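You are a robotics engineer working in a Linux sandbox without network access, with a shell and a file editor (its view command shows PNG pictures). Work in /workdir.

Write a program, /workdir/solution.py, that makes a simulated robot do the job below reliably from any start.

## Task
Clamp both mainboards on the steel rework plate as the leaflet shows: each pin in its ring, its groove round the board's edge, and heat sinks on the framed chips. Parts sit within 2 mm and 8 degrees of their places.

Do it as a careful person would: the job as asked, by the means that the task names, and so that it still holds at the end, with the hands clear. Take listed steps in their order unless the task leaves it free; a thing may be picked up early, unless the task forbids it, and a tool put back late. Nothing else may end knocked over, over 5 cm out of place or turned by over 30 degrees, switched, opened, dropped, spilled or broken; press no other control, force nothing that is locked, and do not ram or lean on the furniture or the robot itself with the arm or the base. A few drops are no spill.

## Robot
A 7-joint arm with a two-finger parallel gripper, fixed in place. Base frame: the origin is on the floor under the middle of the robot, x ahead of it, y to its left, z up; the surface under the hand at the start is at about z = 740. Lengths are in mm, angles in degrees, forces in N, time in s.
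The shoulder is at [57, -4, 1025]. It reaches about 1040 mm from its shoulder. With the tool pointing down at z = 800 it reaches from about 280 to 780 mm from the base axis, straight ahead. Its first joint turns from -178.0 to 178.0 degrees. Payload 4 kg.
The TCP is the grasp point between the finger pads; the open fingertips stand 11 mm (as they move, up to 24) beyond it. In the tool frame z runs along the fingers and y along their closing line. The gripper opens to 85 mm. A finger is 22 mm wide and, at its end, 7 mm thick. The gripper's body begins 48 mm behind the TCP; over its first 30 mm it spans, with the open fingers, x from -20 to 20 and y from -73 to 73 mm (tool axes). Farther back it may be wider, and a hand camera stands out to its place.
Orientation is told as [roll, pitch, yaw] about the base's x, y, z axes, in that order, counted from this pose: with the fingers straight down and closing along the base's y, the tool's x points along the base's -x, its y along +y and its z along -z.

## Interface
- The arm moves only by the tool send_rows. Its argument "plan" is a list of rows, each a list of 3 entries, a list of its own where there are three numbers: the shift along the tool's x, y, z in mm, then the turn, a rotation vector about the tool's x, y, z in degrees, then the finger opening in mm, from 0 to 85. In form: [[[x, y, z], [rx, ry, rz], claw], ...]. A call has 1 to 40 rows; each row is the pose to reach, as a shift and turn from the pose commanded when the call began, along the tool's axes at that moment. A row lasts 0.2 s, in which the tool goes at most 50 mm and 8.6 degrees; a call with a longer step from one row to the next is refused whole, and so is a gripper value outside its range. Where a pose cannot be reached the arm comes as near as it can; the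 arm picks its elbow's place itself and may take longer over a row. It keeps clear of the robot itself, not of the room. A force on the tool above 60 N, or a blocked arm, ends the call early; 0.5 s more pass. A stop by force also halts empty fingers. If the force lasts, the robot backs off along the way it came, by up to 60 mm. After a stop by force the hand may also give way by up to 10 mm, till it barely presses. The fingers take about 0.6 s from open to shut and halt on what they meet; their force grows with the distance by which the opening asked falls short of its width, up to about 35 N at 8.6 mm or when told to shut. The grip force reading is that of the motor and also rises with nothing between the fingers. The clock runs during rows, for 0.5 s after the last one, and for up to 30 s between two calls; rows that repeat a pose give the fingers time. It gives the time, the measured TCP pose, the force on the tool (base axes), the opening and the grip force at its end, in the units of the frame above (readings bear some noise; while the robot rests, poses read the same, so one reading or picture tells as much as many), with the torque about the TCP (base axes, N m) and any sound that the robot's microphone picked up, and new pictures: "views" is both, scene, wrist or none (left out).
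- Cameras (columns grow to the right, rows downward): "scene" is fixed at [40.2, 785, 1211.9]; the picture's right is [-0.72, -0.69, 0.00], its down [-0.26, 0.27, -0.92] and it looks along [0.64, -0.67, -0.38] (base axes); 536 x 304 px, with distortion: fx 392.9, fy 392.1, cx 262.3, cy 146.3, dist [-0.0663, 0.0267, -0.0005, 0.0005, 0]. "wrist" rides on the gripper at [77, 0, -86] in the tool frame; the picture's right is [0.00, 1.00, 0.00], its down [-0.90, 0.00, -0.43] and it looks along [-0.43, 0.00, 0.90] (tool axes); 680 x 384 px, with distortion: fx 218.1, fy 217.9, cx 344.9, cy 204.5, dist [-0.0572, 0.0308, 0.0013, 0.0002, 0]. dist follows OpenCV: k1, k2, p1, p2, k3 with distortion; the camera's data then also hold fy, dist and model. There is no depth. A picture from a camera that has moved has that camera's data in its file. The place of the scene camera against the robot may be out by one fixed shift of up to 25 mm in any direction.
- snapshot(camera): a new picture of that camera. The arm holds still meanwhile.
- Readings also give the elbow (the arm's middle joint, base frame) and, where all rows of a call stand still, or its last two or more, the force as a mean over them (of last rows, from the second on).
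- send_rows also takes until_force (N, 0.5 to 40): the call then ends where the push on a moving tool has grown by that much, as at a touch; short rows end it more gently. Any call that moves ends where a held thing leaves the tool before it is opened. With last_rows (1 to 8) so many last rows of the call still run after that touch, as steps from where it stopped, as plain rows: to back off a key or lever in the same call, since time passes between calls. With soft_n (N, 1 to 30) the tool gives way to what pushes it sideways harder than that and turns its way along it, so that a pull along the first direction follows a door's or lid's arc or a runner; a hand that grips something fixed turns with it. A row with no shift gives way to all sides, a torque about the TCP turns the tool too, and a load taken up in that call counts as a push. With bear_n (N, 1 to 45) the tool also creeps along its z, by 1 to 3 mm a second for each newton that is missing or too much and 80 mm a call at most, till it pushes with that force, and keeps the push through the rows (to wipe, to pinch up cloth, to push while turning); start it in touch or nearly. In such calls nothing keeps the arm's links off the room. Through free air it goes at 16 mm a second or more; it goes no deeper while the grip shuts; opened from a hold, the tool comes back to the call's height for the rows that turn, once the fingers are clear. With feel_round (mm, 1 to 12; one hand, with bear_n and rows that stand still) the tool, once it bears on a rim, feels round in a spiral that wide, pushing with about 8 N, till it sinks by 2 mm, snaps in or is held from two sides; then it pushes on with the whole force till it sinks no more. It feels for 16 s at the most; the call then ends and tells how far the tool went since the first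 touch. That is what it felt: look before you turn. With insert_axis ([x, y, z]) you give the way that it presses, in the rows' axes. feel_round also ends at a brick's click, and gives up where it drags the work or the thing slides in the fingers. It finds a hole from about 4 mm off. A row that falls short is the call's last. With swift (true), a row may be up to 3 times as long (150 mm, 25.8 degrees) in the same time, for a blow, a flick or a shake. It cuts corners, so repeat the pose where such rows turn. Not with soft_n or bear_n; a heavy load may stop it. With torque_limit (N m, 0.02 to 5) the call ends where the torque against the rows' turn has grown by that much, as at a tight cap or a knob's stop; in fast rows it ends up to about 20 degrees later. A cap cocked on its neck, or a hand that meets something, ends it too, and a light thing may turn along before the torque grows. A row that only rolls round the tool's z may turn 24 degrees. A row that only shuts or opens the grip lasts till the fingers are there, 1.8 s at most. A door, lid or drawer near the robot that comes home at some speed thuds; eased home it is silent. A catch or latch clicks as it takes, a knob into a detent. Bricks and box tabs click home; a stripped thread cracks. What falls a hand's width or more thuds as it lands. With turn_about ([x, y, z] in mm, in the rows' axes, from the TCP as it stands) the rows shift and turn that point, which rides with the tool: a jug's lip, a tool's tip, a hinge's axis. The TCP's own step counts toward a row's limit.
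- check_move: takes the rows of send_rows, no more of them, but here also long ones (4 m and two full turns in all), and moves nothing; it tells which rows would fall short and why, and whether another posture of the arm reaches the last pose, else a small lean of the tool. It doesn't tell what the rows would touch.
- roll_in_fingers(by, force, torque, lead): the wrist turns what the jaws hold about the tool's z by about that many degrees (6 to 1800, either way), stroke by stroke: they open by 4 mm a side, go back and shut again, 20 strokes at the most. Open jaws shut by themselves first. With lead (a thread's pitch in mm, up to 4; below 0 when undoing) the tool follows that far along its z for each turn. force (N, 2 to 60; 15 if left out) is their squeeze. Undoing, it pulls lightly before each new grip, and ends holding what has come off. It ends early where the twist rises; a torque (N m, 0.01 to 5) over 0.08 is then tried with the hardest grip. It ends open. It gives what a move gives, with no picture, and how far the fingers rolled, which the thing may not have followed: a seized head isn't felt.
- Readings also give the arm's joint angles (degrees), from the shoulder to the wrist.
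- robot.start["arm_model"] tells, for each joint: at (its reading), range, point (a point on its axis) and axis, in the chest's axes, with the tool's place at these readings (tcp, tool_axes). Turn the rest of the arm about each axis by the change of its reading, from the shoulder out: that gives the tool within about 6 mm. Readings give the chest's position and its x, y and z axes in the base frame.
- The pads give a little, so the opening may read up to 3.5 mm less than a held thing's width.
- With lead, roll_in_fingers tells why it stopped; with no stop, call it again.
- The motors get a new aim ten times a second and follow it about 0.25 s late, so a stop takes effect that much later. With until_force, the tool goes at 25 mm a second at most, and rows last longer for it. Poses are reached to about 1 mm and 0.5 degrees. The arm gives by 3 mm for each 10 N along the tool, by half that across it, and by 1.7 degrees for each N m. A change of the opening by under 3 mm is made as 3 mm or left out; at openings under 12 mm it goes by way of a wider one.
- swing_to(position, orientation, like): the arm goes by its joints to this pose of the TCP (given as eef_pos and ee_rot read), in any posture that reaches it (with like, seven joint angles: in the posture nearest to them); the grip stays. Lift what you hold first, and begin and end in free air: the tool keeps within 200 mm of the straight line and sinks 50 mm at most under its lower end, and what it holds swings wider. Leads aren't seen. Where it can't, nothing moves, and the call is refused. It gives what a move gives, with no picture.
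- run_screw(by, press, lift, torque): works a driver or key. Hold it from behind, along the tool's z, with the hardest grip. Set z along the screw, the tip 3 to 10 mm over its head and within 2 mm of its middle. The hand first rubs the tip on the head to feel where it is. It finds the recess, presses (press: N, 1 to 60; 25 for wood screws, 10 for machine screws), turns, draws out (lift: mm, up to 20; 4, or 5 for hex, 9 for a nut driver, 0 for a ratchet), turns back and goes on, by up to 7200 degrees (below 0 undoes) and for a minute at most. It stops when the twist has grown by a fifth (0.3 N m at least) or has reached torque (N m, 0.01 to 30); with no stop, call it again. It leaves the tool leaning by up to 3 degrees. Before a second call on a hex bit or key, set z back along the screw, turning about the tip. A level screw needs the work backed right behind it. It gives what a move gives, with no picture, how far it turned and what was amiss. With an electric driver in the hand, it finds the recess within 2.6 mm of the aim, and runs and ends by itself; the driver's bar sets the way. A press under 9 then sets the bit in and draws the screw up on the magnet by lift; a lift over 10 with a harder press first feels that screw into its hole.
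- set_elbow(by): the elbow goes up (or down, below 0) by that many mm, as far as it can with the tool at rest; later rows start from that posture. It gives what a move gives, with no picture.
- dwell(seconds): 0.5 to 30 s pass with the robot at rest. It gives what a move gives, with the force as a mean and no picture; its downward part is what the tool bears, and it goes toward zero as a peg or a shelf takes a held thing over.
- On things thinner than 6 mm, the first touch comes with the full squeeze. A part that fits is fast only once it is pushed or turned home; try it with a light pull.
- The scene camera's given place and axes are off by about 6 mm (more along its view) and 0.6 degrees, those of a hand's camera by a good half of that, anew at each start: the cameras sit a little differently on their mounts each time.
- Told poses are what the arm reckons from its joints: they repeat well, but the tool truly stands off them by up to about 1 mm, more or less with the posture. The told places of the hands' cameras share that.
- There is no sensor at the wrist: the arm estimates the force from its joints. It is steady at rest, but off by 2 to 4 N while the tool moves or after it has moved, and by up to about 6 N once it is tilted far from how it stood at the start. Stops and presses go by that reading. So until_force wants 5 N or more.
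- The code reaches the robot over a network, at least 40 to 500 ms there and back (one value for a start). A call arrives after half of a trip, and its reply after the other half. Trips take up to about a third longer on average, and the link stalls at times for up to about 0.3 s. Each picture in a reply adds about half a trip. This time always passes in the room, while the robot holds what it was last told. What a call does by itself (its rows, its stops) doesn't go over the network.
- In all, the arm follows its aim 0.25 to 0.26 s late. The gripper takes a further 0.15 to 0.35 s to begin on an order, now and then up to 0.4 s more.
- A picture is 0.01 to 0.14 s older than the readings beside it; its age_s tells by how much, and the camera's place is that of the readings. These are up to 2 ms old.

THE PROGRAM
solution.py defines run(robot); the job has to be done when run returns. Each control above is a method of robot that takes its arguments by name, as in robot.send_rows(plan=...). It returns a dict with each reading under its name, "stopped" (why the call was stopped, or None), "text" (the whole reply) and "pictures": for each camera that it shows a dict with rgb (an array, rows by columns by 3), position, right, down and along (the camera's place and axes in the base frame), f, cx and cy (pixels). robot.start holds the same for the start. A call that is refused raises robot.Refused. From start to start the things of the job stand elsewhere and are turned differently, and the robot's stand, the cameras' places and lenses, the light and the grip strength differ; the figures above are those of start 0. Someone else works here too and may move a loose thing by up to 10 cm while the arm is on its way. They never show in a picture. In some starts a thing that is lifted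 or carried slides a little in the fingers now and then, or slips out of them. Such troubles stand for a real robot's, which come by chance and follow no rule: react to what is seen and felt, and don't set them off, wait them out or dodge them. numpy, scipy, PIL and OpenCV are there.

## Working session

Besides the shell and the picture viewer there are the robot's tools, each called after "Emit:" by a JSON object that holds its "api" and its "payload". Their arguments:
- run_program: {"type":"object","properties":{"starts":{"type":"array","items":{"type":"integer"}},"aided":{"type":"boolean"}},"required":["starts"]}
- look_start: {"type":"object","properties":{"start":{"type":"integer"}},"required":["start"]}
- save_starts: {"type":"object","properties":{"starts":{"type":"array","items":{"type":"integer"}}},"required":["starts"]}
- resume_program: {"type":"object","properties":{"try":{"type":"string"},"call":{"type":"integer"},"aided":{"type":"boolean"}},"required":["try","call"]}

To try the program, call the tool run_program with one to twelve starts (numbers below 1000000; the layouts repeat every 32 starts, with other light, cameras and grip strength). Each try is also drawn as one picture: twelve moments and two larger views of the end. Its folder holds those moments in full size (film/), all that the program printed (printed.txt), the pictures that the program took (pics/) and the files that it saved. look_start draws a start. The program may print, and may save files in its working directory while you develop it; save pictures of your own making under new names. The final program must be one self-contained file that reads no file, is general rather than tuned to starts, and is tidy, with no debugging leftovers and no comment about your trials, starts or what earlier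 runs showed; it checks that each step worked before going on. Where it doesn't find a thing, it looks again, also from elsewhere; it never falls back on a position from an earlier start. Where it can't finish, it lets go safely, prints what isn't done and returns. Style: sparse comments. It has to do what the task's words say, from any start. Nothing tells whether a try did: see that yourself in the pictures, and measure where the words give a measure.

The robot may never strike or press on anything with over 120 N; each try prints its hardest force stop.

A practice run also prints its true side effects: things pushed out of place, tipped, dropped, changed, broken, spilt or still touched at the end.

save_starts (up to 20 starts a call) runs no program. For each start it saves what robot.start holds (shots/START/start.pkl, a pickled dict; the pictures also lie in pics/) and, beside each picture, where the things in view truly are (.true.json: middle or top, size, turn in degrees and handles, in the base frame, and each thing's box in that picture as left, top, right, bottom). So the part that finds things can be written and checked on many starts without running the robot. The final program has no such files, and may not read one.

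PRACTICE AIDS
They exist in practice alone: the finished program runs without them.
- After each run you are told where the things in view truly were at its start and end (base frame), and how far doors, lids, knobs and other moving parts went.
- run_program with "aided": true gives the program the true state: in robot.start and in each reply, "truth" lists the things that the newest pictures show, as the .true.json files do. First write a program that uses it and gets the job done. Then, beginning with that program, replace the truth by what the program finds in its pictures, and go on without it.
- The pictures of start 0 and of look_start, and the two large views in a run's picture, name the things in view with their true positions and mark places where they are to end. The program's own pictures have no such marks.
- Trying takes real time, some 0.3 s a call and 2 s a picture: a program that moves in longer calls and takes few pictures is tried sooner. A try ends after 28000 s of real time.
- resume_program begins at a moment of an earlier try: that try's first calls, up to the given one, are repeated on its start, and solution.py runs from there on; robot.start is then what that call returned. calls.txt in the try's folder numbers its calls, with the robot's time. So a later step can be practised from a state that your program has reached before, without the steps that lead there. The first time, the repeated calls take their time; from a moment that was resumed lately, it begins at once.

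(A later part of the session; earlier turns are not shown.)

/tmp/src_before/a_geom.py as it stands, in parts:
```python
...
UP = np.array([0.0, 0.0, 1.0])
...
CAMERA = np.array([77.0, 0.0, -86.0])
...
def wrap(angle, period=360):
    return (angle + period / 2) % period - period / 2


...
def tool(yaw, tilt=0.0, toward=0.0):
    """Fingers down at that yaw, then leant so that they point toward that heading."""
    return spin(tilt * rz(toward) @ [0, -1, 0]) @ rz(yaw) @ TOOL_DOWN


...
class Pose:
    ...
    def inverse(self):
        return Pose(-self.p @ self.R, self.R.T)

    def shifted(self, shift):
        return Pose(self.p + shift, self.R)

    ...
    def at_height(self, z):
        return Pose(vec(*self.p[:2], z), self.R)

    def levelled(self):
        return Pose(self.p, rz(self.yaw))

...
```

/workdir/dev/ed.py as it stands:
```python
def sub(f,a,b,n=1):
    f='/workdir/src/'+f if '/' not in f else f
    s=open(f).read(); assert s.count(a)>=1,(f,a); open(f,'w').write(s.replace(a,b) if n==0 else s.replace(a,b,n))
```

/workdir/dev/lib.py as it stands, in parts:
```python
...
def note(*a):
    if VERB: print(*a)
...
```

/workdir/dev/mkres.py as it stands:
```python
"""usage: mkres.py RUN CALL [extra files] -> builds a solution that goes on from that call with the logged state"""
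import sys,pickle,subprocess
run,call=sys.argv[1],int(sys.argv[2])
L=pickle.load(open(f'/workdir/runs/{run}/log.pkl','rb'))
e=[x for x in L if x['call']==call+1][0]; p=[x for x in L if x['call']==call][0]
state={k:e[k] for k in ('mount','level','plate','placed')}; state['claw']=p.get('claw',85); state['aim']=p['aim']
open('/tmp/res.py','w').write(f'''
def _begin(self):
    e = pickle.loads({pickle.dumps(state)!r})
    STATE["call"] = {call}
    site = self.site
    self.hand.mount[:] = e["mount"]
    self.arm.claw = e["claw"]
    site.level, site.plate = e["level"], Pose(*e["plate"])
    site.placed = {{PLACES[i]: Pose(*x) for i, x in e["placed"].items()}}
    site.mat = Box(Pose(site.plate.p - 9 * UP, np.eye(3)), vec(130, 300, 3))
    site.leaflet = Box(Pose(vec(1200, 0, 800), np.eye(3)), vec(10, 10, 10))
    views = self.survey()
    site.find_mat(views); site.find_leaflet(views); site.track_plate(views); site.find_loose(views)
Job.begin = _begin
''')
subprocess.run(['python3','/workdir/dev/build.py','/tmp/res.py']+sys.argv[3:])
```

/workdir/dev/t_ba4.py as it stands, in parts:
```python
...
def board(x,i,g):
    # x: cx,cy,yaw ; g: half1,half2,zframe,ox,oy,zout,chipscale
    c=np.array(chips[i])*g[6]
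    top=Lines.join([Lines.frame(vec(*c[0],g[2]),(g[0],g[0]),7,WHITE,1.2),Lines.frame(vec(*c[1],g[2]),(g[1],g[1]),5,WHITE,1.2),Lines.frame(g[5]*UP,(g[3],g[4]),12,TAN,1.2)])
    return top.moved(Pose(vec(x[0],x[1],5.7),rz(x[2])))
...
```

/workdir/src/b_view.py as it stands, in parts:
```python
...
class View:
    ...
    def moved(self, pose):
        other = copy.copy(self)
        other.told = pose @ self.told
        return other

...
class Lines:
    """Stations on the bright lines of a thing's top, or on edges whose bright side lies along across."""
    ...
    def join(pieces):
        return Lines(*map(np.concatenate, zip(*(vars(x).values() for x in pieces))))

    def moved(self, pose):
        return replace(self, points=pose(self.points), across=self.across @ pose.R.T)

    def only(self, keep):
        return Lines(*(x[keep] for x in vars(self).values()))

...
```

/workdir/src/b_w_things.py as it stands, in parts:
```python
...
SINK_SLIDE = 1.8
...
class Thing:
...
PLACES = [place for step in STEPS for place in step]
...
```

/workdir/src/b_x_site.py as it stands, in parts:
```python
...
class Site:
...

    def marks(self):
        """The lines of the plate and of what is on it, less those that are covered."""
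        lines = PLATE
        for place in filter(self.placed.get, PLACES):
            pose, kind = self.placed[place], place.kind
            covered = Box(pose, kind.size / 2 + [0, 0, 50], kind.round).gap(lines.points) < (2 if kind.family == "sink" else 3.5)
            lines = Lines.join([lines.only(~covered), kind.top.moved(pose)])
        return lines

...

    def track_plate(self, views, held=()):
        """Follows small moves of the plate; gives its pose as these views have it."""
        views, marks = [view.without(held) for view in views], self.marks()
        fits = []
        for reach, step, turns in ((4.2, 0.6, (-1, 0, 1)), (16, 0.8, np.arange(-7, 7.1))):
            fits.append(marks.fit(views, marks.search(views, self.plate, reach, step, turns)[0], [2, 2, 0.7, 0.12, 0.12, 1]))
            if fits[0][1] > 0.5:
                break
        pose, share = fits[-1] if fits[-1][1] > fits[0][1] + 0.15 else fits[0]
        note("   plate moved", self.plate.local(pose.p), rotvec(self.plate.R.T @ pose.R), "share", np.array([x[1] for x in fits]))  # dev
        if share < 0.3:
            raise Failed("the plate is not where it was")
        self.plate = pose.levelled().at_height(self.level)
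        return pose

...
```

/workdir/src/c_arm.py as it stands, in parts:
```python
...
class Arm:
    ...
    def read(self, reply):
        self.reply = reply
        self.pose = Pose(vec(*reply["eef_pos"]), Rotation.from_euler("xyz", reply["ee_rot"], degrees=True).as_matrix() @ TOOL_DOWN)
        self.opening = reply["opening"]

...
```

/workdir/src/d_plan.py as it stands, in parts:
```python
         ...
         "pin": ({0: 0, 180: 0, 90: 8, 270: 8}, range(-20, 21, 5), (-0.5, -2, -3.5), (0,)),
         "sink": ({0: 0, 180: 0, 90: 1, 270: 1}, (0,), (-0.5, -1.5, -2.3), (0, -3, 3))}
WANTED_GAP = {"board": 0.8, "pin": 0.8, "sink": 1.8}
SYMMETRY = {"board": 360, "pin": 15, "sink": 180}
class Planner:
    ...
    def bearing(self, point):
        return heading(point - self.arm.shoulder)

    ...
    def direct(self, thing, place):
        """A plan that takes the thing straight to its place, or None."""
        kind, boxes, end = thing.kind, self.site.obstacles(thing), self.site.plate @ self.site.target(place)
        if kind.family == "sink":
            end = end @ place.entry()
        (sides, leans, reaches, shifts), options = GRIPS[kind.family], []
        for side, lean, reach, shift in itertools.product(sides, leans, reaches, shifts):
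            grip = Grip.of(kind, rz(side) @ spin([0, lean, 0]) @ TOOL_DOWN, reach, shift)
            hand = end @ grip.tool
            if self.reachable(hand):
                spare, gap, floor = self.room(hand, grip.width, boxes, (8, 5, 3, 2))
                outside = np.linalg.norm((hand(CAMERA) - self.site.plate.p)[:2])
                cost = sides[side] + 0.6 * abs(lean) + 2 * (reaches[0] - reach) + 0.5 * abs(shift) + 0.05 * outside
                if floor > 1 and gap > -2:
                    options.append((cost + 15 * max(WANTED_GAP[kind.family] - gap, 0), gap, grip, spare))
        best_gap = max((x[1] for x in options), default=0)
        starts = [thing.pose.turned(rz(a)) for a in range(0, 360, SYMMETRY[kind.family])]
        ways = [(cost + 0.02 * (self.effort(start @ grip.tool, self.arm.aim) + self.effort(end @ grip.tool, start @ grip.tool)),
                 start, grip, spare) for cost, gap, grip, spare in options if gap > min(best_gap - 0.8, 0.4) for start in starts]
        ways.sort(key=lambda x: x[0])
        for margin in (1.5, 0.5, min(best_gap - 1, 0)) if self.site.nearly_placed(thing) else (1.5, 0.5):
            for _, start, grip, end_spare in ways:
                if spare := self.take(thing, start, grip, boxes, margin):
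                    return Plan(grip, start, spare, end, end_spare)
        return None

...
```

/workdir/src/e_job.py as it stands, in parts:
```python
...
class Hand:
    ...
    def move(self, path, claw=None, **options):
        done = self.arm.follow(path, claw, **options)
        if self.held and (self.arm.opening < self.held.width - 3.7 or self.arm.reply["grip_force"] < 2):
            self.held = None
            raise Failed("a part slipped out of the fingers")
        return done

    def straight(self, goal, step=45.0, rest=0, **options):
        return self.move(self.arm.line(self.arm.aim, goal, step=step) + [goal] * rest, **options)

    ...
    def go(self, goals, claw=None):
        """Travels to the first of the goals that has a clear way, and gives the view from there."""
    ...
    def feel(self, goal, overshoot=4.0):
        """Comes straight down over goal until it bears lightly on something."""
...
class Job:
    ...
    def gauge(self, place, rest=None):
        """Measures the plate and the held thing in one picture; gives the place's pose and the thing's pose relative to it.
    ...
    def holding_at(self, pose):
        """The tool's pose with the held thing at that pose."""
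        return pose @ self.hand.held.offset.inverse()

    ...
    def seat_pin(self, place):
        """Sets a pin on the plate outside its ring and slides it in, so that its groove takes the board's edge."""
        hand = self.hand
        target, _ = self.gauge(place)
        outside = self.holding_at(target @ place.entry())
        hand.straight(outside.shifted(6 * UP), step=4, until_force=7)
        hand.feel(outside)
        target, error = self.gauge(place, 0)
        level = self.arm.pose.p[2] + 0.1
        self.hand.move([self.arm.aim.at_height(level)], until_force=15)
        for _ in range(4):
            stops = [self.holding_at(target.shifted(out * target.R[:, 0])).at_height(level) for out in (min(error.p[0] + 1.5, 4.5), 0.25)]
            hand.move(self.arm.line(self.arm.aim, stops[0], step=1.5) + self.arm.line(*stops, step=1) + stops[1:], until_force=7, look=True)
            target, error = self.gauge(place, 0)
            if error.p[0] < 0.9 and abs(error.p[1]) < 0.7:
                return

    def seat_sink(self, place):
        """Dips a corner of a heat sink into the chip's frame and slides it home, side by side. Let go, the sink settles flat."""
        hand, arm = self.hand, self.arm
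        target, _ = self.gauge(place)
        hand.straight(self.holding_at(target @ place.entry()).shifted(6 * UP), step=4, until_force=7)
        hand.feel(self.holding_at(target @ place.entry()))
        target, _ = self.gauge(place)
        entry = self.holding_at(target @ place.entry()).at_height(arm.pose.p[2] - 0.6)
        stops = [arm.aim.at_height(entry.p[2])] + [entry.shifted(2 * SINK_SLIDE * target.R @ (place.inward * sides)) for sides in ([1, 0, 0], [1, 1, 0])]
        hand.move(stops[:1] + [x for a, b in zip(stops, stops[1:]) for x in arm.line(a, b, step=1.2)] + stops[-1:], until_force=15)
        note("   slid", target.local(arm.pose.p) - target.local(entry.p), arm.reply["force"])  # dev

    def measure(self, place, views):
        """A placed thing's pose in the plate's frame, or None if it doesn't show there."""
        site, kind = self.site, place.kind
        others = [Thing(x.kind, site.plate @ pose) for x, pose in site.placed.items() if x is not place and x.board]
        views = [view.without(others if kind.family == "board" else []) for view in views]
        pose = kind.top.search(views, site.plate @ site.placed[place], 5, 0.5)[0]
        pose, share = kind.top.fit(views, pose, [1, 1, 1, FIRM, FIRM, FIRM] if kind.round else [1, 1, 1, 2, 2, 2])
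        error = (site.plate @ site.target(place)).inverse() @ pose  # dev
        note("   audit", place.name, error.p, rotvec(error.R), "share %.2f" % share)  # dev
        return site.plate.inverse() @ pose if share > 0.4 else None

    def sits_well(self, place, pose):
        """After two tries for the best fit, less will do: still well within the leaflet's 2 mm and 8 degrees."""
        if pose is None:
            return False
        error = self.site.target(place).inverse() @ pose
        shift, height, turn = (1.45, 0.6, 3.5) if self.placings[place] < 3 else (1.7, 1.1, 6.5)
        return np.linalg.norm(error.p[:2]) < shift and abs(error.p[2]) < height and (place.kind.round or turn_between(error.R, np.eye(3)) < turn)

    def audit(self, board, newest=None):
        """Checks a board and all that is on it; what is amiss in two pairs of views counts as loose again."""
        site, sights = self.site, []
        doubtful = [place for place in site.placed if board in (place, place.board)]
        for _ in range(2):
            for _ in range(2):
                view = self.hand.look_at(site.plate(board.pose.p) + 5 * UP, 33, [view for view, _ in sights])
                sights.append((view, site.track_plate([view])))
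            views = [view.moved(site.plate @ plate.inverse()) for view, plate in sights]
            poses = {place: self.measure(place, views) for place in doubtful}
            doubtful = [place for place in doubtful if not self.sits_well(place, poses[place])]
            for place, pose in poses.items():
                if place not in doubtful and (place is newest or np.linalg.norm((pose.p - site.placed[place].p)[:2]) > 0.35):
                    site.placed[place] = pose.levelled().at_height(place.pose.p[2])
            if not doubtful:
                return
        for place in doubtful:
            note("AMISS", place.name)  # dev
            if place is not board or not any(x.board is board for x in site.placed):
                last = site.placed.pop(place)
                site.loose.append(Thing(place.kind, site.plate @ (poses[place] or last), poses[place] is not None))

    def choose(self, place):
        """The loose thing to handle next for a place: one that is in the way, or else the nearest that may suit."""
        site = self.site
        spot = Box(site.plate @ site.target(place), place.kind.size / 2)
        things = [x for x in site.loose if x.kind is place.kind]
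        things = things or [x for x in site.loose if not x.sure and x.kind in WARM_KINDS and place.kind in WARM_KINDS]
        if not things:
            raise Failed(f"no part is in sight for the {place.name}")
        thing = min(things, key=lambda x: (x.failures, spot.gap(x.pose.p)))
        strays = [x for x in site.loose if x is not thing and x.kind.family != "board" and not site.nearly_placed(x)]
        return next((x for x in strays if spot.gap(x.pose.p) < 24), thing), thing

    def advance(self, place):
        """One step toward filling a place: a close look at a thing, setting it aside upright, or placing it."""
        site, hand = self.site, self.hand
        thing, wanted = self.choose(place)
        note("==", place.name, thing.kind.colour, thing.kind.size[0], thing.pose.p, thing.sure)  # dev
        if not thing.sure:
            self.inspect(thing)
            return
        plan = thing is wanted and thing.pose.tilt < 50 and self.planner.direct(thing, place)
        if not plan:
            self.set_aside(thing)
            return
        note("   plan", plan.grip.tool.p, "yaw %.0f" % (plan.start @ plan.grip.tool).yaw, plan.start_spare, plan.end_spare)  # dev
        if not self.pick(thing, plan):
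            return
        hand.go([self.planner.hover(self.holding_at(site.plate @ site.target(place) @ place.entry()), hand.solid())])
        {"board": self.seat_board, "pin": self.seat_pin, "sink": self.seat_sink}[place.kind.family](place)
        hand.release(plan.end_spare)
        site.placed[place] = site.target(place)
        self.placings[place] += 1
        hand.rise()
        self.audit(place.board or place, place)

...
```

```bash
cd /workdir && cat > /tmp/p8.py <<'EOF'
exec(open('dev/ed.py').read())
s=open('src/e_job.py').read()
a=s.index('    def seat_sink(self, place):'); b=s.index('    def measure(self')
s=s[:a]+'''    def seat_sink(self, place):
        """Dips a corner of a heat sink into the chip's frame and slides it into the frame's corner. Let go, it settles flat."""
        hand, arm, entry = self.hand, self.arm, place.entry()
        target, _ = self.gauge(place)
        hand.straight(self.holding_at(target @ entry).shifted(6 * UP), step=4, until_force=7)
        hand.feel(self.holding_at(target @ entry))
        hand.move([Pose(arm.pose.p + 0.3 * UP, arm.aim.R)], until_force=15)
        for _ in range(4):
            target, error = self.gauge(place, entry.p[2])
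            short = (SINK_SLIDE + 0.5 - (error.p - entry.p) * place.inward) * [1, 1, 0]
            note("   short", short)  # dev
            if short.max() < 0.45:
                return
            hand.straight(arm.aim.shifted(target.R @ (place.inward * np.maximum(short, 0))), step=0.8, rest=1, until_force=9, look=True)

'''+s[b:]
a=s.index('    def audit(self'); b=s.index('    def choose(self')
s=s[:a]+'''    def overlook(self, board, side, doubted):
        """A view of a board with the plate round it, moved so that the plate stands where it is thought to be."""
        site, goals = self.site, []
        yaw = site.plate.yaw + 90 + 180 * (abs(wrap(site.plate.yaw - 90 - self.planner.bearing(site.plate.p))) > 90)
        for tilt, turn in itertools.product((0, 8, 16), (0, 15, -15)):
            R = tool(yaw + turn, tilt, self.planner.bearing(site.plate.p))
            eye = site.plate(board.pose.p * [0.8, 0, 0]) + tool(yaw) @ [75 - abs(side) / 2, side, -142 - tilt]
            goals.append(Pose(eye - R @ CAMERA, R))
        view = self.hand.go(goals, 85)
        return view, site.track_plate([view], doubted=doubted)

    def audit(self, board):
        """Checks a board and all that is on it; what is amiss in two pairs of views counts as loose again."""
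        site, sights = self.site, []
        doubtful = group = [place for place in PLACES if place in site.placed and board in (place, place.board)]
        for side in (65, 30):
            sights += [self.overlook(board, x, group) for x in (side, -side)]
            views = [view.moved(site.plate @ plate.inverse()) for view, plate in sights]
            poses = {place: self.measure(place, views) for place in group}
            heights = [pose.p[2] - place.pose.p[2] for place, pose in poses.items() if pose]
            poses = {place: pose and pose.shifted(-np.median(heights + [0]) * UP) for place, pose in poses.items()}
            for place in doubtful:
                if self.sits_well(place, poses[place]):
                    site.placed[place] = poses[place].levelled().at_height(place.pose.p[2])
                    doubtful = [x for x in doubtful if x is not place]
            if not doubtful:
                return
        for place in doubtful:
            note("AMISS", place.name)  # dev
            if place is not board or len(group) == 1:
                last = site.placed.pop(place)
                site.loose.append(Thing(place.kind, site.plate @ (poses[place] or last), poses[place] is not None))

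'''+s[b:]
open('src/e_job.py','w').write(s)
sub('e_job.py','''        """A view of a board with the plate round it, moved so that the plate stands where it is thought to be."""''','''        """A view of a board with the whole plate round it, and the plate's pose in that view."""''')
sub('e_job.py','self.audit(place.board or place, place)','self.audit(place.board or place)')
sub('e_job.py','4.5), 0.25)]','4.5), 0.5)]')
sub('e_job.py','if error.p[0] < 0.9 and abs(error.p[1]) < 0.7:','if error.p[0] < 1 and abs(error.p[1]) < 0.7:')
sub('b_x_site.py','''    def marks(self):
        """The lines of the plate and of what is on it, less those that are covered."""''','''    def marks(self, doubted=()):
        """The lines of the plate and of what is on it, less those that are covered or in doubt."""''')
sub('b_x_site.py','''            lines = Lines.join([lines.only(~covered), kind.top.moved(pose)])''','''            lines = Lines.join([lines.only(~covered)] + [kind.top.moved(pose)] * (place not in doubted))''')
sub('b_x_site.py','def track_plate(self, views, held=()):','def track_plate(self, views, held=(), doubted=()):')
sub('b_x_site.py','for view in views], self.marks()','for view in views], self.marks(doubted)')
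sub('d_plan.py','"sink": ({0: 0, 180: 0, 90: 1, 270: 1}, (0,), (-0.5, -1.5, -2.3), (0, -3, 3))}','"sink": ({0: 0, 180: 0, 90: 25, 270: 25}, (0,), (-0.5, -1.5, -2.3), (0, -3, 3))}')
sub('d_plan.py','"sink": 1.8}','"sink": 1.5}')
sub('d_plan.py','if gap > min(best_gap - 0.8, 0.4)','if gap > min(best_gap - 0.8, 0.3)')
EOF
python3 /tmp/p8.py && python3 dev/mkres.py 016_start27 198 && grep -n "def survey" -A8 src/e_job.py | head -3; python3 - <<'EOF'
exec(open('/workdir/dev/lib.py').read())
for y in (-90,90):
    yaw=y+90+180*(abs(wrap(y-90-5))>90); print(y,yaw,tool(yaw)@[45,65,-142])
EOF
```

```text
1664 lines
151:    def survey(self):
152-        """Looks over the mat and round it, from other points each time."""
153-        site, views = self.site, []
-90 180 [ 45. -65. 142.]
90 180 [ 45. -65. 142.]
```

```bash
cd /workdir && wc -l src/*.py && cat src/e_job.py
```

```text
  136 src/a_geom.py
  171 src/b_view.py
  290 src/b_w_things.py
  235 src/b_x_site.py
  116 src/c_arm.py
  176 src/d_plan.py
  480 src/e_job.py
 1604 total


@dataclass
class Held:
    """A thing in the fingers: its pose in the tool frame, and where the tool can put it back."""
    kind: Kind
    offset: Pose
    width: int
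    home: Pose


class Hand:
    """Moves that keep clear of the work and watch the grip."""

    def __init__(self, robot, site):
        self.arm, self.site = Arm(robot), site
        self.planner = Planner(self.arm, site)
        self.mount, self.held = np.zeros(6), None

    def view(self):
        return View(self.arm.reply["pictures"]["wrist"], self.arm.pose, self.arm.opening, self.mount)

    def solid(self, claw=None):
        """Points of the hand, with its fingers as they are and as asked, and of what it holds."""
        if self.held:
            return np.vstack([hand_points(self.held.width), self.held.offset(self.held.kind.hull())])
        return np.vstack([hand_points(round(x)) for x in (self.arm.claw, claw or self.arm.claw)])

    def move(self, path, claw=None, **options):
        done = self.arm.follow(path, claw, **options)
        if self.held and (self.arm.opening < self.held.width - 3.7 or self.arm.reply["grip_force"] < 2):
            self.held = None
            raise Failed("a part slipped out of the fingers")
        return done

    def straight(self, goal, step=45.0, rest=0, **options):
        return self.move(self.arm.line(self.arm.aim, goal, step=step) + [goal] * rest, **options)

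    def set_claw(self, claw):
        self.move([self.arm.aim] * 2, claw)

    def rise(self):
        goal = self.planner.hover(self.arm.aim, self.solid())
        if np.linalg.norm(goal.p - self.arm.aim.p) > 1.5 and not self.straight(goal, step=6):
            raise Failed("the hand is caught")

    def go(self, goals, claw=None):
        """Travels to the first of the goals that has a clear way, and gives the view from there."""
        arm, planner, solid = self.arm, self.planner, self.solid(claw)
        start = planner.hover(arm.aim, solid)
        for goal in goals:
            if arm.joints(goal) is None or not planner.free(goal, solid):
                continue
            for on_the_way in (claw, None):
                body = self.solid(on_the_way)
                if path := arm.route(start, goal, lambda x: planner.free(x, body)):
                    path = [start] + path if start.p[2] > arm.aim.p[2] + 2 else path
                    if on_the_way != claw:
                        path = [goal] if self.move(path) else None
                    if not (path and self.move(path + [goal] * 2, claw, look=True)):
                        raise Failed("the arm was stopped on its way")
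                    return self.view()
        raise Failed("the arm has no clear way")

    def look_at(self, point, slant, earlier=()):
        return self.go(self.planner.viewpoints(point, slant, earlier, self.solid(85)), 85)

    def feel(self, goal, overshoot=4.0):
        """Comes straight down over goal until it bears lightly on something."""
        arm = self.arm
        for _ in range(5):
            above = goal.at_height(arm.aim.p[2] - 1)
            if self.move([above] + arm.line(above, goal.shifted(-overshoot * UP), step=1), until_force=5):
                break
            depth = arm.pose.p[2] - 2.2
            self.straight(arm.aim.at_height(depth), step=1.2, rest=1, until_force=15, look=True)
            note("   feel %.2f %.2f" % (depth + 2.2 - goal.p[2], arm.pose.p[2] - goal.p[2]), arm.reply["force"])  # dev
            if arm.pose.p[2] > depth + 1:
                return
        raise Failed("nothing was felt where a surface should be")

    def grasp(self, thing, plan):
        """From the hover over a thing, comes down round it and grips."""
        grip, goal = plan.grip, plan.start @ plan.grip.tool
        for _ in range(2):
            if self.straight(goal, step=4, rest=1, until_force=7) or np.linalg.norm(self.arm.pose.p - goal.p) < 1.5:
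                break
        else:
            raise Failed("the fingers met something on their way down")
        self.set_claw(grip.width - 5)
        note("   gripped", self.arm.opening, self.arm.reply["grip_force"], goal.local(self.arm.pose.p))  # dev
        if not grip.width - 3.6 < self.arm.opening < grip.width + 1.5:
            self.set_claw(grip.width + plan.start_spare)
            raise Failed("the fingers did not close on the part as planned")
        self.site.loose.remove(thing)
        self.held = Held(thing.kind, Pose(self.arm.pose.local(plan.start.p) * [1, 0, 1], grip.tool.R.T), grip.width, goal)

    def release(self, spare):
        """Eases the press and lets go."""
        arm = self.arm
        if arm.aim.p[2] < arm.pose.p[2] - 0.3:
            self.move([Pose(arm.pose.p, arm.aim.R)], until_force=15)
        held, self.held = self.held, None
        self.set_claw(held.width + spare)

    def set_down(self, goal, spare):
        """Sets the held thing down with the tool at goal, as a loose thing."""
        held = self.held
        self.rise()
        self.go([self.planner.hover(goal, self.solid())])
        self.straight(goal.shifted(7 * UP), step=4, until_force=7)
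        self.feel(goal, 7)
        self.site.loose.append(Thing(held.kind, Pose(self.arm.pose(held.offset.p), np.eye(3))))
        self.release(spare)
        self.rise()

    def come_clear(self):
        """Puts back what is held, or else lets it go as low as it can, and rises."""
        if self.held:
            try:
                self.set_down(self.held.home, 8)
            except Failed:
                if self.held:
                    self.straight(self.arm.aim.at_height(self.site.table), step=3, until_force=7)
                    self.release(8)
        self.rise()


class Job:
    def __init__(self, robot):
        self.site = Site()
        self.hand = Hand(robot, self.site)
        self.arm, self.planner = self.hand.arm, self.hand.planner
        self.surveys, self.placings = 0, Counter()

    def find_mat(self):
        site, views = self.site, [self.hand.view()]
        for y in (0, 300, -300, None):
            try:
                site.find_mat(views)
                break
            except Failed:
                if y is None:
                    raise
                self.arm.swing(Pose(vec(420, y, 1080), tool(180)))
                self.hand.move([self.arm.aim], look=True)
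                views.append(self.hand.view())
        site.find_leaflet([])
        self.arm.swing(Pose(vec(440, site.mat.pose.p[1], 980), tool(180)))

    def survey(self):
        """Looks over the mat and round it, from other points each time."""
        site, views = self.site, []
        shift = rz(137 * self.surveys) @ [30 * min(self.surveys, 1), 0, 0]
        self.surveys += 1
        for x, y in ((-150, 180), (60, 180), (60, -180), (-150, -180)):
            point = site.mat.pose([x, y, 217]) + shift
            views.append(self.hand.go([Pose(point - [back, 0, 0], tool(180, tilt)) for back in (0, 50) for tilt in range(0, 26, 5)], 85))
        return views

    def prepare(self):
        """Finds the work place, and calibrates the camera on the plate and its height by touch."""
        site, hand = self.site, self.hand
        overview = self.survey()
        site.find_mat(overview)
        site.find_leaflet(overview)
        site.find_plate(overview)
        middle, close = site.plate.p, []
        bearing = self.planner.bearing(middle)
        for n, yaw in enumerate(range(60, 301, 60)):
            height, side = ((150, 45), (190, -45))[n % 2]
            goals = [Pose(middle + (height + more) * UP - R @ (CAMERA + [-30, side, 0]), R)
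                     for more in (0, 40) for R in (tool(bearing + yaw + turn) for turn in (0, 20, -20))]
            close.append(hand.go(goals, 85))
        site.calibrate(close)
        site.find_loose(overview)
        spots = site.plate(lattice([0], [0, -25, 25, -45, 45], [0]))
        spot = max(spots, key=lambda p: min(45, *(box.gap(p) for box in site.obstacles())))
        goal = Pose(spot + tip_length(16) * UP, tool(bearing + 180))
        hand.go([self.planner.hover(goal, hand_points(16))], 16)
        hand.straight(goal.shifted(10 * UP), step=4, until_force=7)
        hand.feel(goal, 10)
        site.level = self.arm.pose.p[2] - tip_length(self.arm.opening)
        note("level", site.level)  # dev
        hand.rise()
        site.calibrate(close)
        site.find_mat(overview)
        site.find_leaflet(overview)
        site.find_loose(overview)

    def look_again(self):
        site, views = self.site, self.survey()
        try:
            site.track_plate(views)
        except Failed:
            site.find_plate(views)
            site.track_plate(views)
        site.find_loose(views)

    def inspect(self, thing):
        """Finds a loose thing's kind and pose from close by, with more views while there is doubt."""
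        site, point, views, found = self.site, thing.pose.p, [], None
        others = site.small_things(thing)
        if thing.kind.family == "board":
            for slant in (0, 35, 35):
                views.append(self.hand.look_at(point, slant, views).without(others))
            found = recognise_board(thing.kind, views, point, site.level + vec(3.7, 5.7, -4.3, -10.3))
        else:
            for n in range(7):
                views.append(self.hand.look_at(point, 35 if n < 3 else 48, views).without(others))
                if n >= 1 + (thing.kind.family == "sink"):
                    found, margin = recognise(thing.kind.colour, views, point, site.floors)
                    if margin > (0.2 if found and found.pose.tilt < 10 else 0.5) or (n > 2 and not found):
                        break
        if not found:
            site.loose.remove(thing)
            raise Failed(f"no {thing.kind.colour} {thing.kind.family} is where one was seen")
        thing.kind, thing.pose, thing.sure = found.kind, found.pose, True

    def pick(self, thing, plan):
        """Grips the thing after a last look at it. False if it has moved since the plan was made."""
        hand, claw = self.hand, plan.grip.width + plan.start_spare
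        hover = self.planner.hover(plan.start @ plan.grip.tool, hand_points(plan.grip.width))
        view = hand.go([hover], claw).without(self.site.small_things(thing))
        if not (self.site.nearly_placed(thing) or in_sight(thing, view)):
            before = thing.pose
            self.inspect(thing)
            if np.linalg.norm(thing.pose.p - before.p) > 2:
                return False
            hand.go([hover], claw)
        hand.grasp(thing, plan)
        if thing.kind.family == "board" and abs(thing.pose.p[2] - self.site.level - 3.7) < 1.2:
            self.site.stands.append(Box(thing.pose.at_height(self.site.level - 2), vec(14, 24, 4)))
        if thing.kind.round:
            self.unhook(thing)
        hand.rise()
        return True

    def unhook(self, pin):
        """Slides a gripped pin off a board's edge, so that it can be lifted."""
        for board in self.site.placed.keys() & BOARDS:
            pose = self.site.plate @ self.site.placed[board]
            local = pose.local(pin.pose.p)
            beyond = abs(local[:2]) - board.kind.size[:2] / 2
            if 0 < beyond.max() < 9 and pin.pose.p[2] < self.site.level + 10:
                out = pose.R[:, beyond.argmax()] * np.sign(local[beyond.argmax()])
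                self.hand.held.home = self.arm.aim.shifted((12 - beyond.max()) * out)
                self.hand.straight(self.hand.held.home, step=2)

    def gauge(self, place, rest=None):
        """Measures the plate and the held thing in one picture; gives the place's pose and the thing's pose relative to it.
        With rest, the thing is known to be that far above its place."""
        view, held = self.hand.view(), self.hand.held
        pose = self.arm.pose @ held.offset
        target = (self.site.track_plate([view], [Thing(held.kind, pose)]) @ self.site.target(place)).levelled()
        if rest is not None:
            pose = pose.at_height(target.p[2] + rest)
        pose = refine_held(held.kind, view, pose)
        before = held.offset  # dev
        if not pose:
            raise Failed(f"the {place.name} doesn't sit in the fingers as it should")
        held.offset = self.arm.pose.inverse() @ pose
        error = target.inverse() @ pose
        note("   gauge", "in hand", held.offset.p - before.p, "error", error.p, rotvec(error.R))  # dev
        return target, error

    def holding_at(self, pose):
        """The tool's pose with the held thing at that pose."""
        return pose @ self.hand.held.offset.inverse()

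    def seat_board(self, place):
        """Lowers a board onto its pegs, anew while it lands on top of them."""
        hand = self.hand
        target, _ = self.gauge(place)
        for _ in range(5):
            hand.straight(self.holding_at(target.shifted(7 * UP)), step=4, rest=2, until_force=7, look=True)
            target, _ = self.gauge(place)
            hand.feel(self.holding_at(target))
            target, error = self.gauge(place)
            if error.p[2] < 1.6 and abs(error.p[:2]).max() < 1:
                return
            hand.straight(self.arm.aim.shifted(7 * UP), step=3)
        raise Failed(f"the {place.name} doesn't go onto its pegs")

    def seat_pin(self, place):
        """Sets a pin on the plate outside its ring and slides it in, so that its groove takes the board's edge."""
        hand = self.hand
        target, _ = self.gauge(place)
        outside = self.holding_at(target @ place.entry())
        hand.straight(outside.shifted(6 * UP), step=4, until_force=7)
        hand.feel(outside)
        target, error = self.gauge(place, 0)
        level = self.arm.pose.p[2] + 0.1
        self.hand.move([self.arm.aim.at_height(level)], until_force=15)
        for _ in range(4):
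            stops = [self.holding_at(target.shifted(out * target.R[:, 0])).at_height(level) for out in (min(error.p[0] + 1.5, 4.5), 0.5)]
            hand.move(self.arm.line(self.arm.aim, stops[0], step=1.5) + self.arm.line(*stops, step=1) + stops[1:], until_force=7, look=True)
            target, error = self.gauge(place, 0)
            if error.p[0] < 1 and abs(error.p[1]) < 0.7:
                return

    def seat_sink(self, place):
        """Dips a corner of a heat sink into the chip's frame and slides it into the frame's corner. Let go, it settles flat."""
        hand, arm, entry = self.hand, self.arm, place.entry()
        target, _ = self.gauge(place)
        hand.straight(self.holding_at(target @ entry).shifted(6 * UP), step=4, until_force=7)
        hand.feel(self.holding_at(target @ entry))
        hand.move([Pose(arm.pose.p + 0.3 * UP, arm.aim.R)], until_force=15)
        for _ in range(4):
            target, error = self.gauge(place, entry.p[2])
            short = (SINK_SLIDE + 0.5 - (error.p - entry.p) * place.inward) * [1, 1, 0]
            note("   short", short)  # dev
            if short.max() < 0.45:
                return
            hand.straight(arm.aim.shifted(target.R @ (place.inward * np.maximum(short, 0))), step=0.8, rest=1, until_force=9, look=True)

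    def measure(self, place, views):
        """A placed thing's pose in the plate's frame, or None if it doesn't show there."""
        site, kind = self.site, place.kind
        others = [Thing(x.kind, site.plate @ pose) for x, pose in site.placed.items() if x is not place and x.board]
        views = [view.without(others if kind.family == "board" else []) for view in views]
        pose = kind.top.search(views, site.plate @ site.placed[place], 5, 0.5)[0]
        pose, share = kind.top.fit(views, pose, [1, 1, 1, FIRM, FIRM, FIRM] if kind.round else [1, 1, 1, 2, 2, 2])
        error = (site.plate @ site.target(place)).inverse() @ pose  # dev
        note("   audit", place.name, error.p, rotvec(error.R), "share %.2f" % share)  # dev
        return site.plate.inverse() @ pose if share > 0.4 else None

    def sits_well(self, place, pose):
        """After two tries for the best fit, less will do: still well within the leaflet's 2 mm and 8 degrees."""
        if pose is None:
            return False
        error = self.site.target(place).inverse() @ pose
        shift, height, turn = (1.45, 0.6, 3.5) if self.placings[place] < 3 else (1.7, 1.1, 6.5)
        return np.linalg.norm(error.p[:2]) < shift and abs(error.p[2]) < height and (place.kind.round or turn_between(error.R, np.eye(3)) < turn)

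    def overlook(self, board, side, doubted):
        """A view of a board with the whole plate round it, and the plate's pose in that view."""
        site, goals = self.site, []
        yaw = site.plate.yaw + 90 + 180 * (abs(wrap(site.plate.yaw - 90 - self.planner.bearing(site.plate.p))) > 90)
        for tilt, turn in itertools.product((0, 8, 16), (0, 15, -15)):
            R = tool(yaw + turn, tilt, self.planner.bearing(site.plate.p))
            eye = site.plate(board.pose.p * [0.8, 0, 0]) + tool(yaw) @ [75 - abs(side) / 2, side, -142 - tilt]
            goals.append(Pose(eye - R @ CAMERA, R))
        view = self.hand.go(goals, 85)
        return view, site.track_plate([view], doubted=doubted)

    def audit(self, board):
        """Checks a board and all that is on it; what is amiss in two pairs of views counts as loose again."""
        site, sights = self.site, []
        doubtful = group = [place for place in PLACES if place in site.placed and board in (place, place.board)]
        for side in (65, 30):
            sights += [self.overlook(board, x, group) for x in (side, -side)]
            views = [view.moved(site.plate @ plate.inverse()) for view, plate in sights]
            poses = {place: self.measure(place, views) for place in group}
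            heights = [pose.p[2] - place.pose.p[2] for place, pose in poses.items() if pose]
            poses = {place: pose and pose.shifted(-np.median(heights + [0]) * UP) for place, pose in poses.items()}
            for place in doubtful:
                if self.sits_well(place, poses[place]):
                    site.placed[place] = poses[place].levelled().at_height(place.pose.p[2])
                    doubtful = [x for x in doubtful if x is not place]
            if not doubtful:
                return
        for place in doubtful:
            note("AMISS", place.name)  # dev
            if place is not board or len(group) == 1:
                last = site.placed.pop(place)
                site.loose.append(Thing(place.kind, site.plate @ (poses[place] or last), poses[place] is not None))

    def choose(self, place):
        """The loose thing to handle next for a place: one that is in the way, or else the nearest that may suit."""
        site = self.site
        spot = Box(site.plate @ site.target(place), place.kind.size / 2)
        things = [x for x in site.loose if x.kind is place.kind]
        things = things or [x for x in site.loose if not x.sure and x.kind in WARM_KINDS and place.kind in WARM_KINDS]
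        if not things:
            raise Failed(f"no part is in sight for the {place.name}")
        thing = min(things, key=lambda x: (x.failures, spot.gap(x.pose.p)))
        strays = [x for x in site.loose if x is not thing and x.kind.family != "board" and not site.nearly_placed(x)]
        return next((x for x in strays if spot.gap(x.pose.p) < 24), thing), thing

    def advance(self, place):
        """One step toward filling a place: a close look at a thing, setting it aside upright, or placing it."""
        site, hand = self.site, self.hand
        thing, wanted = self.choose(place)
        note("==", place.name, thing.kind.colour, thing.kind.size[0], thing.pose.p, thing.sure)  # dev
        if not thing.sure:
            self.inspect(thing)
            return
        plan = thing is wanted and thing.pose.tilt < 50 and self.planner.direct(thing, place)
        if not plan:
            self.set_aside(thing)
            return
        note("   plan", plan.grip.tool.p, "yaw %.0f" % (plan.start @ plan.grip.tool).yaw, plan.start_spare, plan.end_spare)  # dev
        if not self.pick(thing, plan):
            return
        hand.go([self.planner.hover(self.holding_at(site.plate @ site.target(place) @ place.entry()), hand.solid())])
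        {"board": self.seat_board, "pin": self.seat_pin, "sink": self.seat_sink}[place.kind.family](place)
        hand.release(plan.end_spare)
        site.placed[place] = site.target(place)
        self.placings[place] += 1
        hand.rise()
        self.audit(place.board or place)

    def set_aside(self, thing):
        """Moves a thing to a clear spot; where the fingers have no room for that, turns to its neighbours."""
        near = [x for x in self.site.loose if x is not thing and np.linalg.norm(x.pose.p - thing.pose.p) < thing.kind.size[1] / 2 + 45]
        if unsure := [x for x in near if not x.sure]:
            self.inspect(unsure[0])
            return
        for other in [thing] + near:
            if plan := other.kind.family != "board" and self.planner.restage(other):
                note("   restage", plan.grip.tool.p, "slants %.0f %.0f" % (180 - (plan.start @ plan.grip.tool).tilt, 180 - (plan.end @ plan.grip.tool).tilt), "end tilt %.0f" % plan.end.tilt, plan.end.p)  # dev
                if self.pick(other, plan):
                    self.hand.set_down(plan.end @ plan.grip.tool, plan.end_spare)
                return
        thing.failures += 1
        if thing.failures > 1:
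            raise Failed(f"the fingers can't get at a {thing.kind.colour} {thing.kind.family}")

    def open_places(self):
        return [place for place in PLACES if place not in self.site.placed]

    def begin(self):
        self.find_mat()
        for tries_left in (2, 1, 0):
            try:
                return self.prepare()
            except Failed as trouble:
                note("TROUBLE", trouble)  # dev
                if not tries_left:
                    raise
                self.hand.rise()

    def work(self):
        self.begin()
        steps, stale, checked = Counter(), False, False
        while not checked:
            place = next(iter(self.open_places()), None)
            steps[place] += 1
            if steps[place] > 30:
                raise Failed("too many tries")
            try:
                if stale:
                    self.hand.come_clear()
                    self.look_again()
                    stale = False
                if place:
                    self.advance(place)
                else:
                    for board in BOARDS:
                        self.audit(board)
                    checked = not self.open_places()
            except Failed as trouble:
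                print(f"Looking again: {trouble}.")
                steps[place] += 2
                stale = True

    def withdraw(self):
        self.hand.come_clear()
        point = vec(440, self.arm.aim.p[1], 960)
        self.hand.go([Pose(point, tool(180)), self.arm.aim.at_height(960)], 85)


def run(robot):
    robot = Logged(robot)  # dev
    job = Job(robot)
    robot.job = job  # dev
    try:
        job.work()
        print("Both boards are clamped and all heat sinks are in place.")
    except (Failed, robot.Refused) as trouble:
        print(f"Stopped: {trouble}. Not done: {', '.join(place.name for place in job.open_places()) or 'the last check'}.")
    finally:  # dev
        robot.save()  # dev
    try:
        if job.site.leaflet:
            job.withdraw()
    except (Failed, robot.Refused) as trouble:
        print(f"The hand could not withdraw: {trouble}.")
    robot.save(True)  # dev
```

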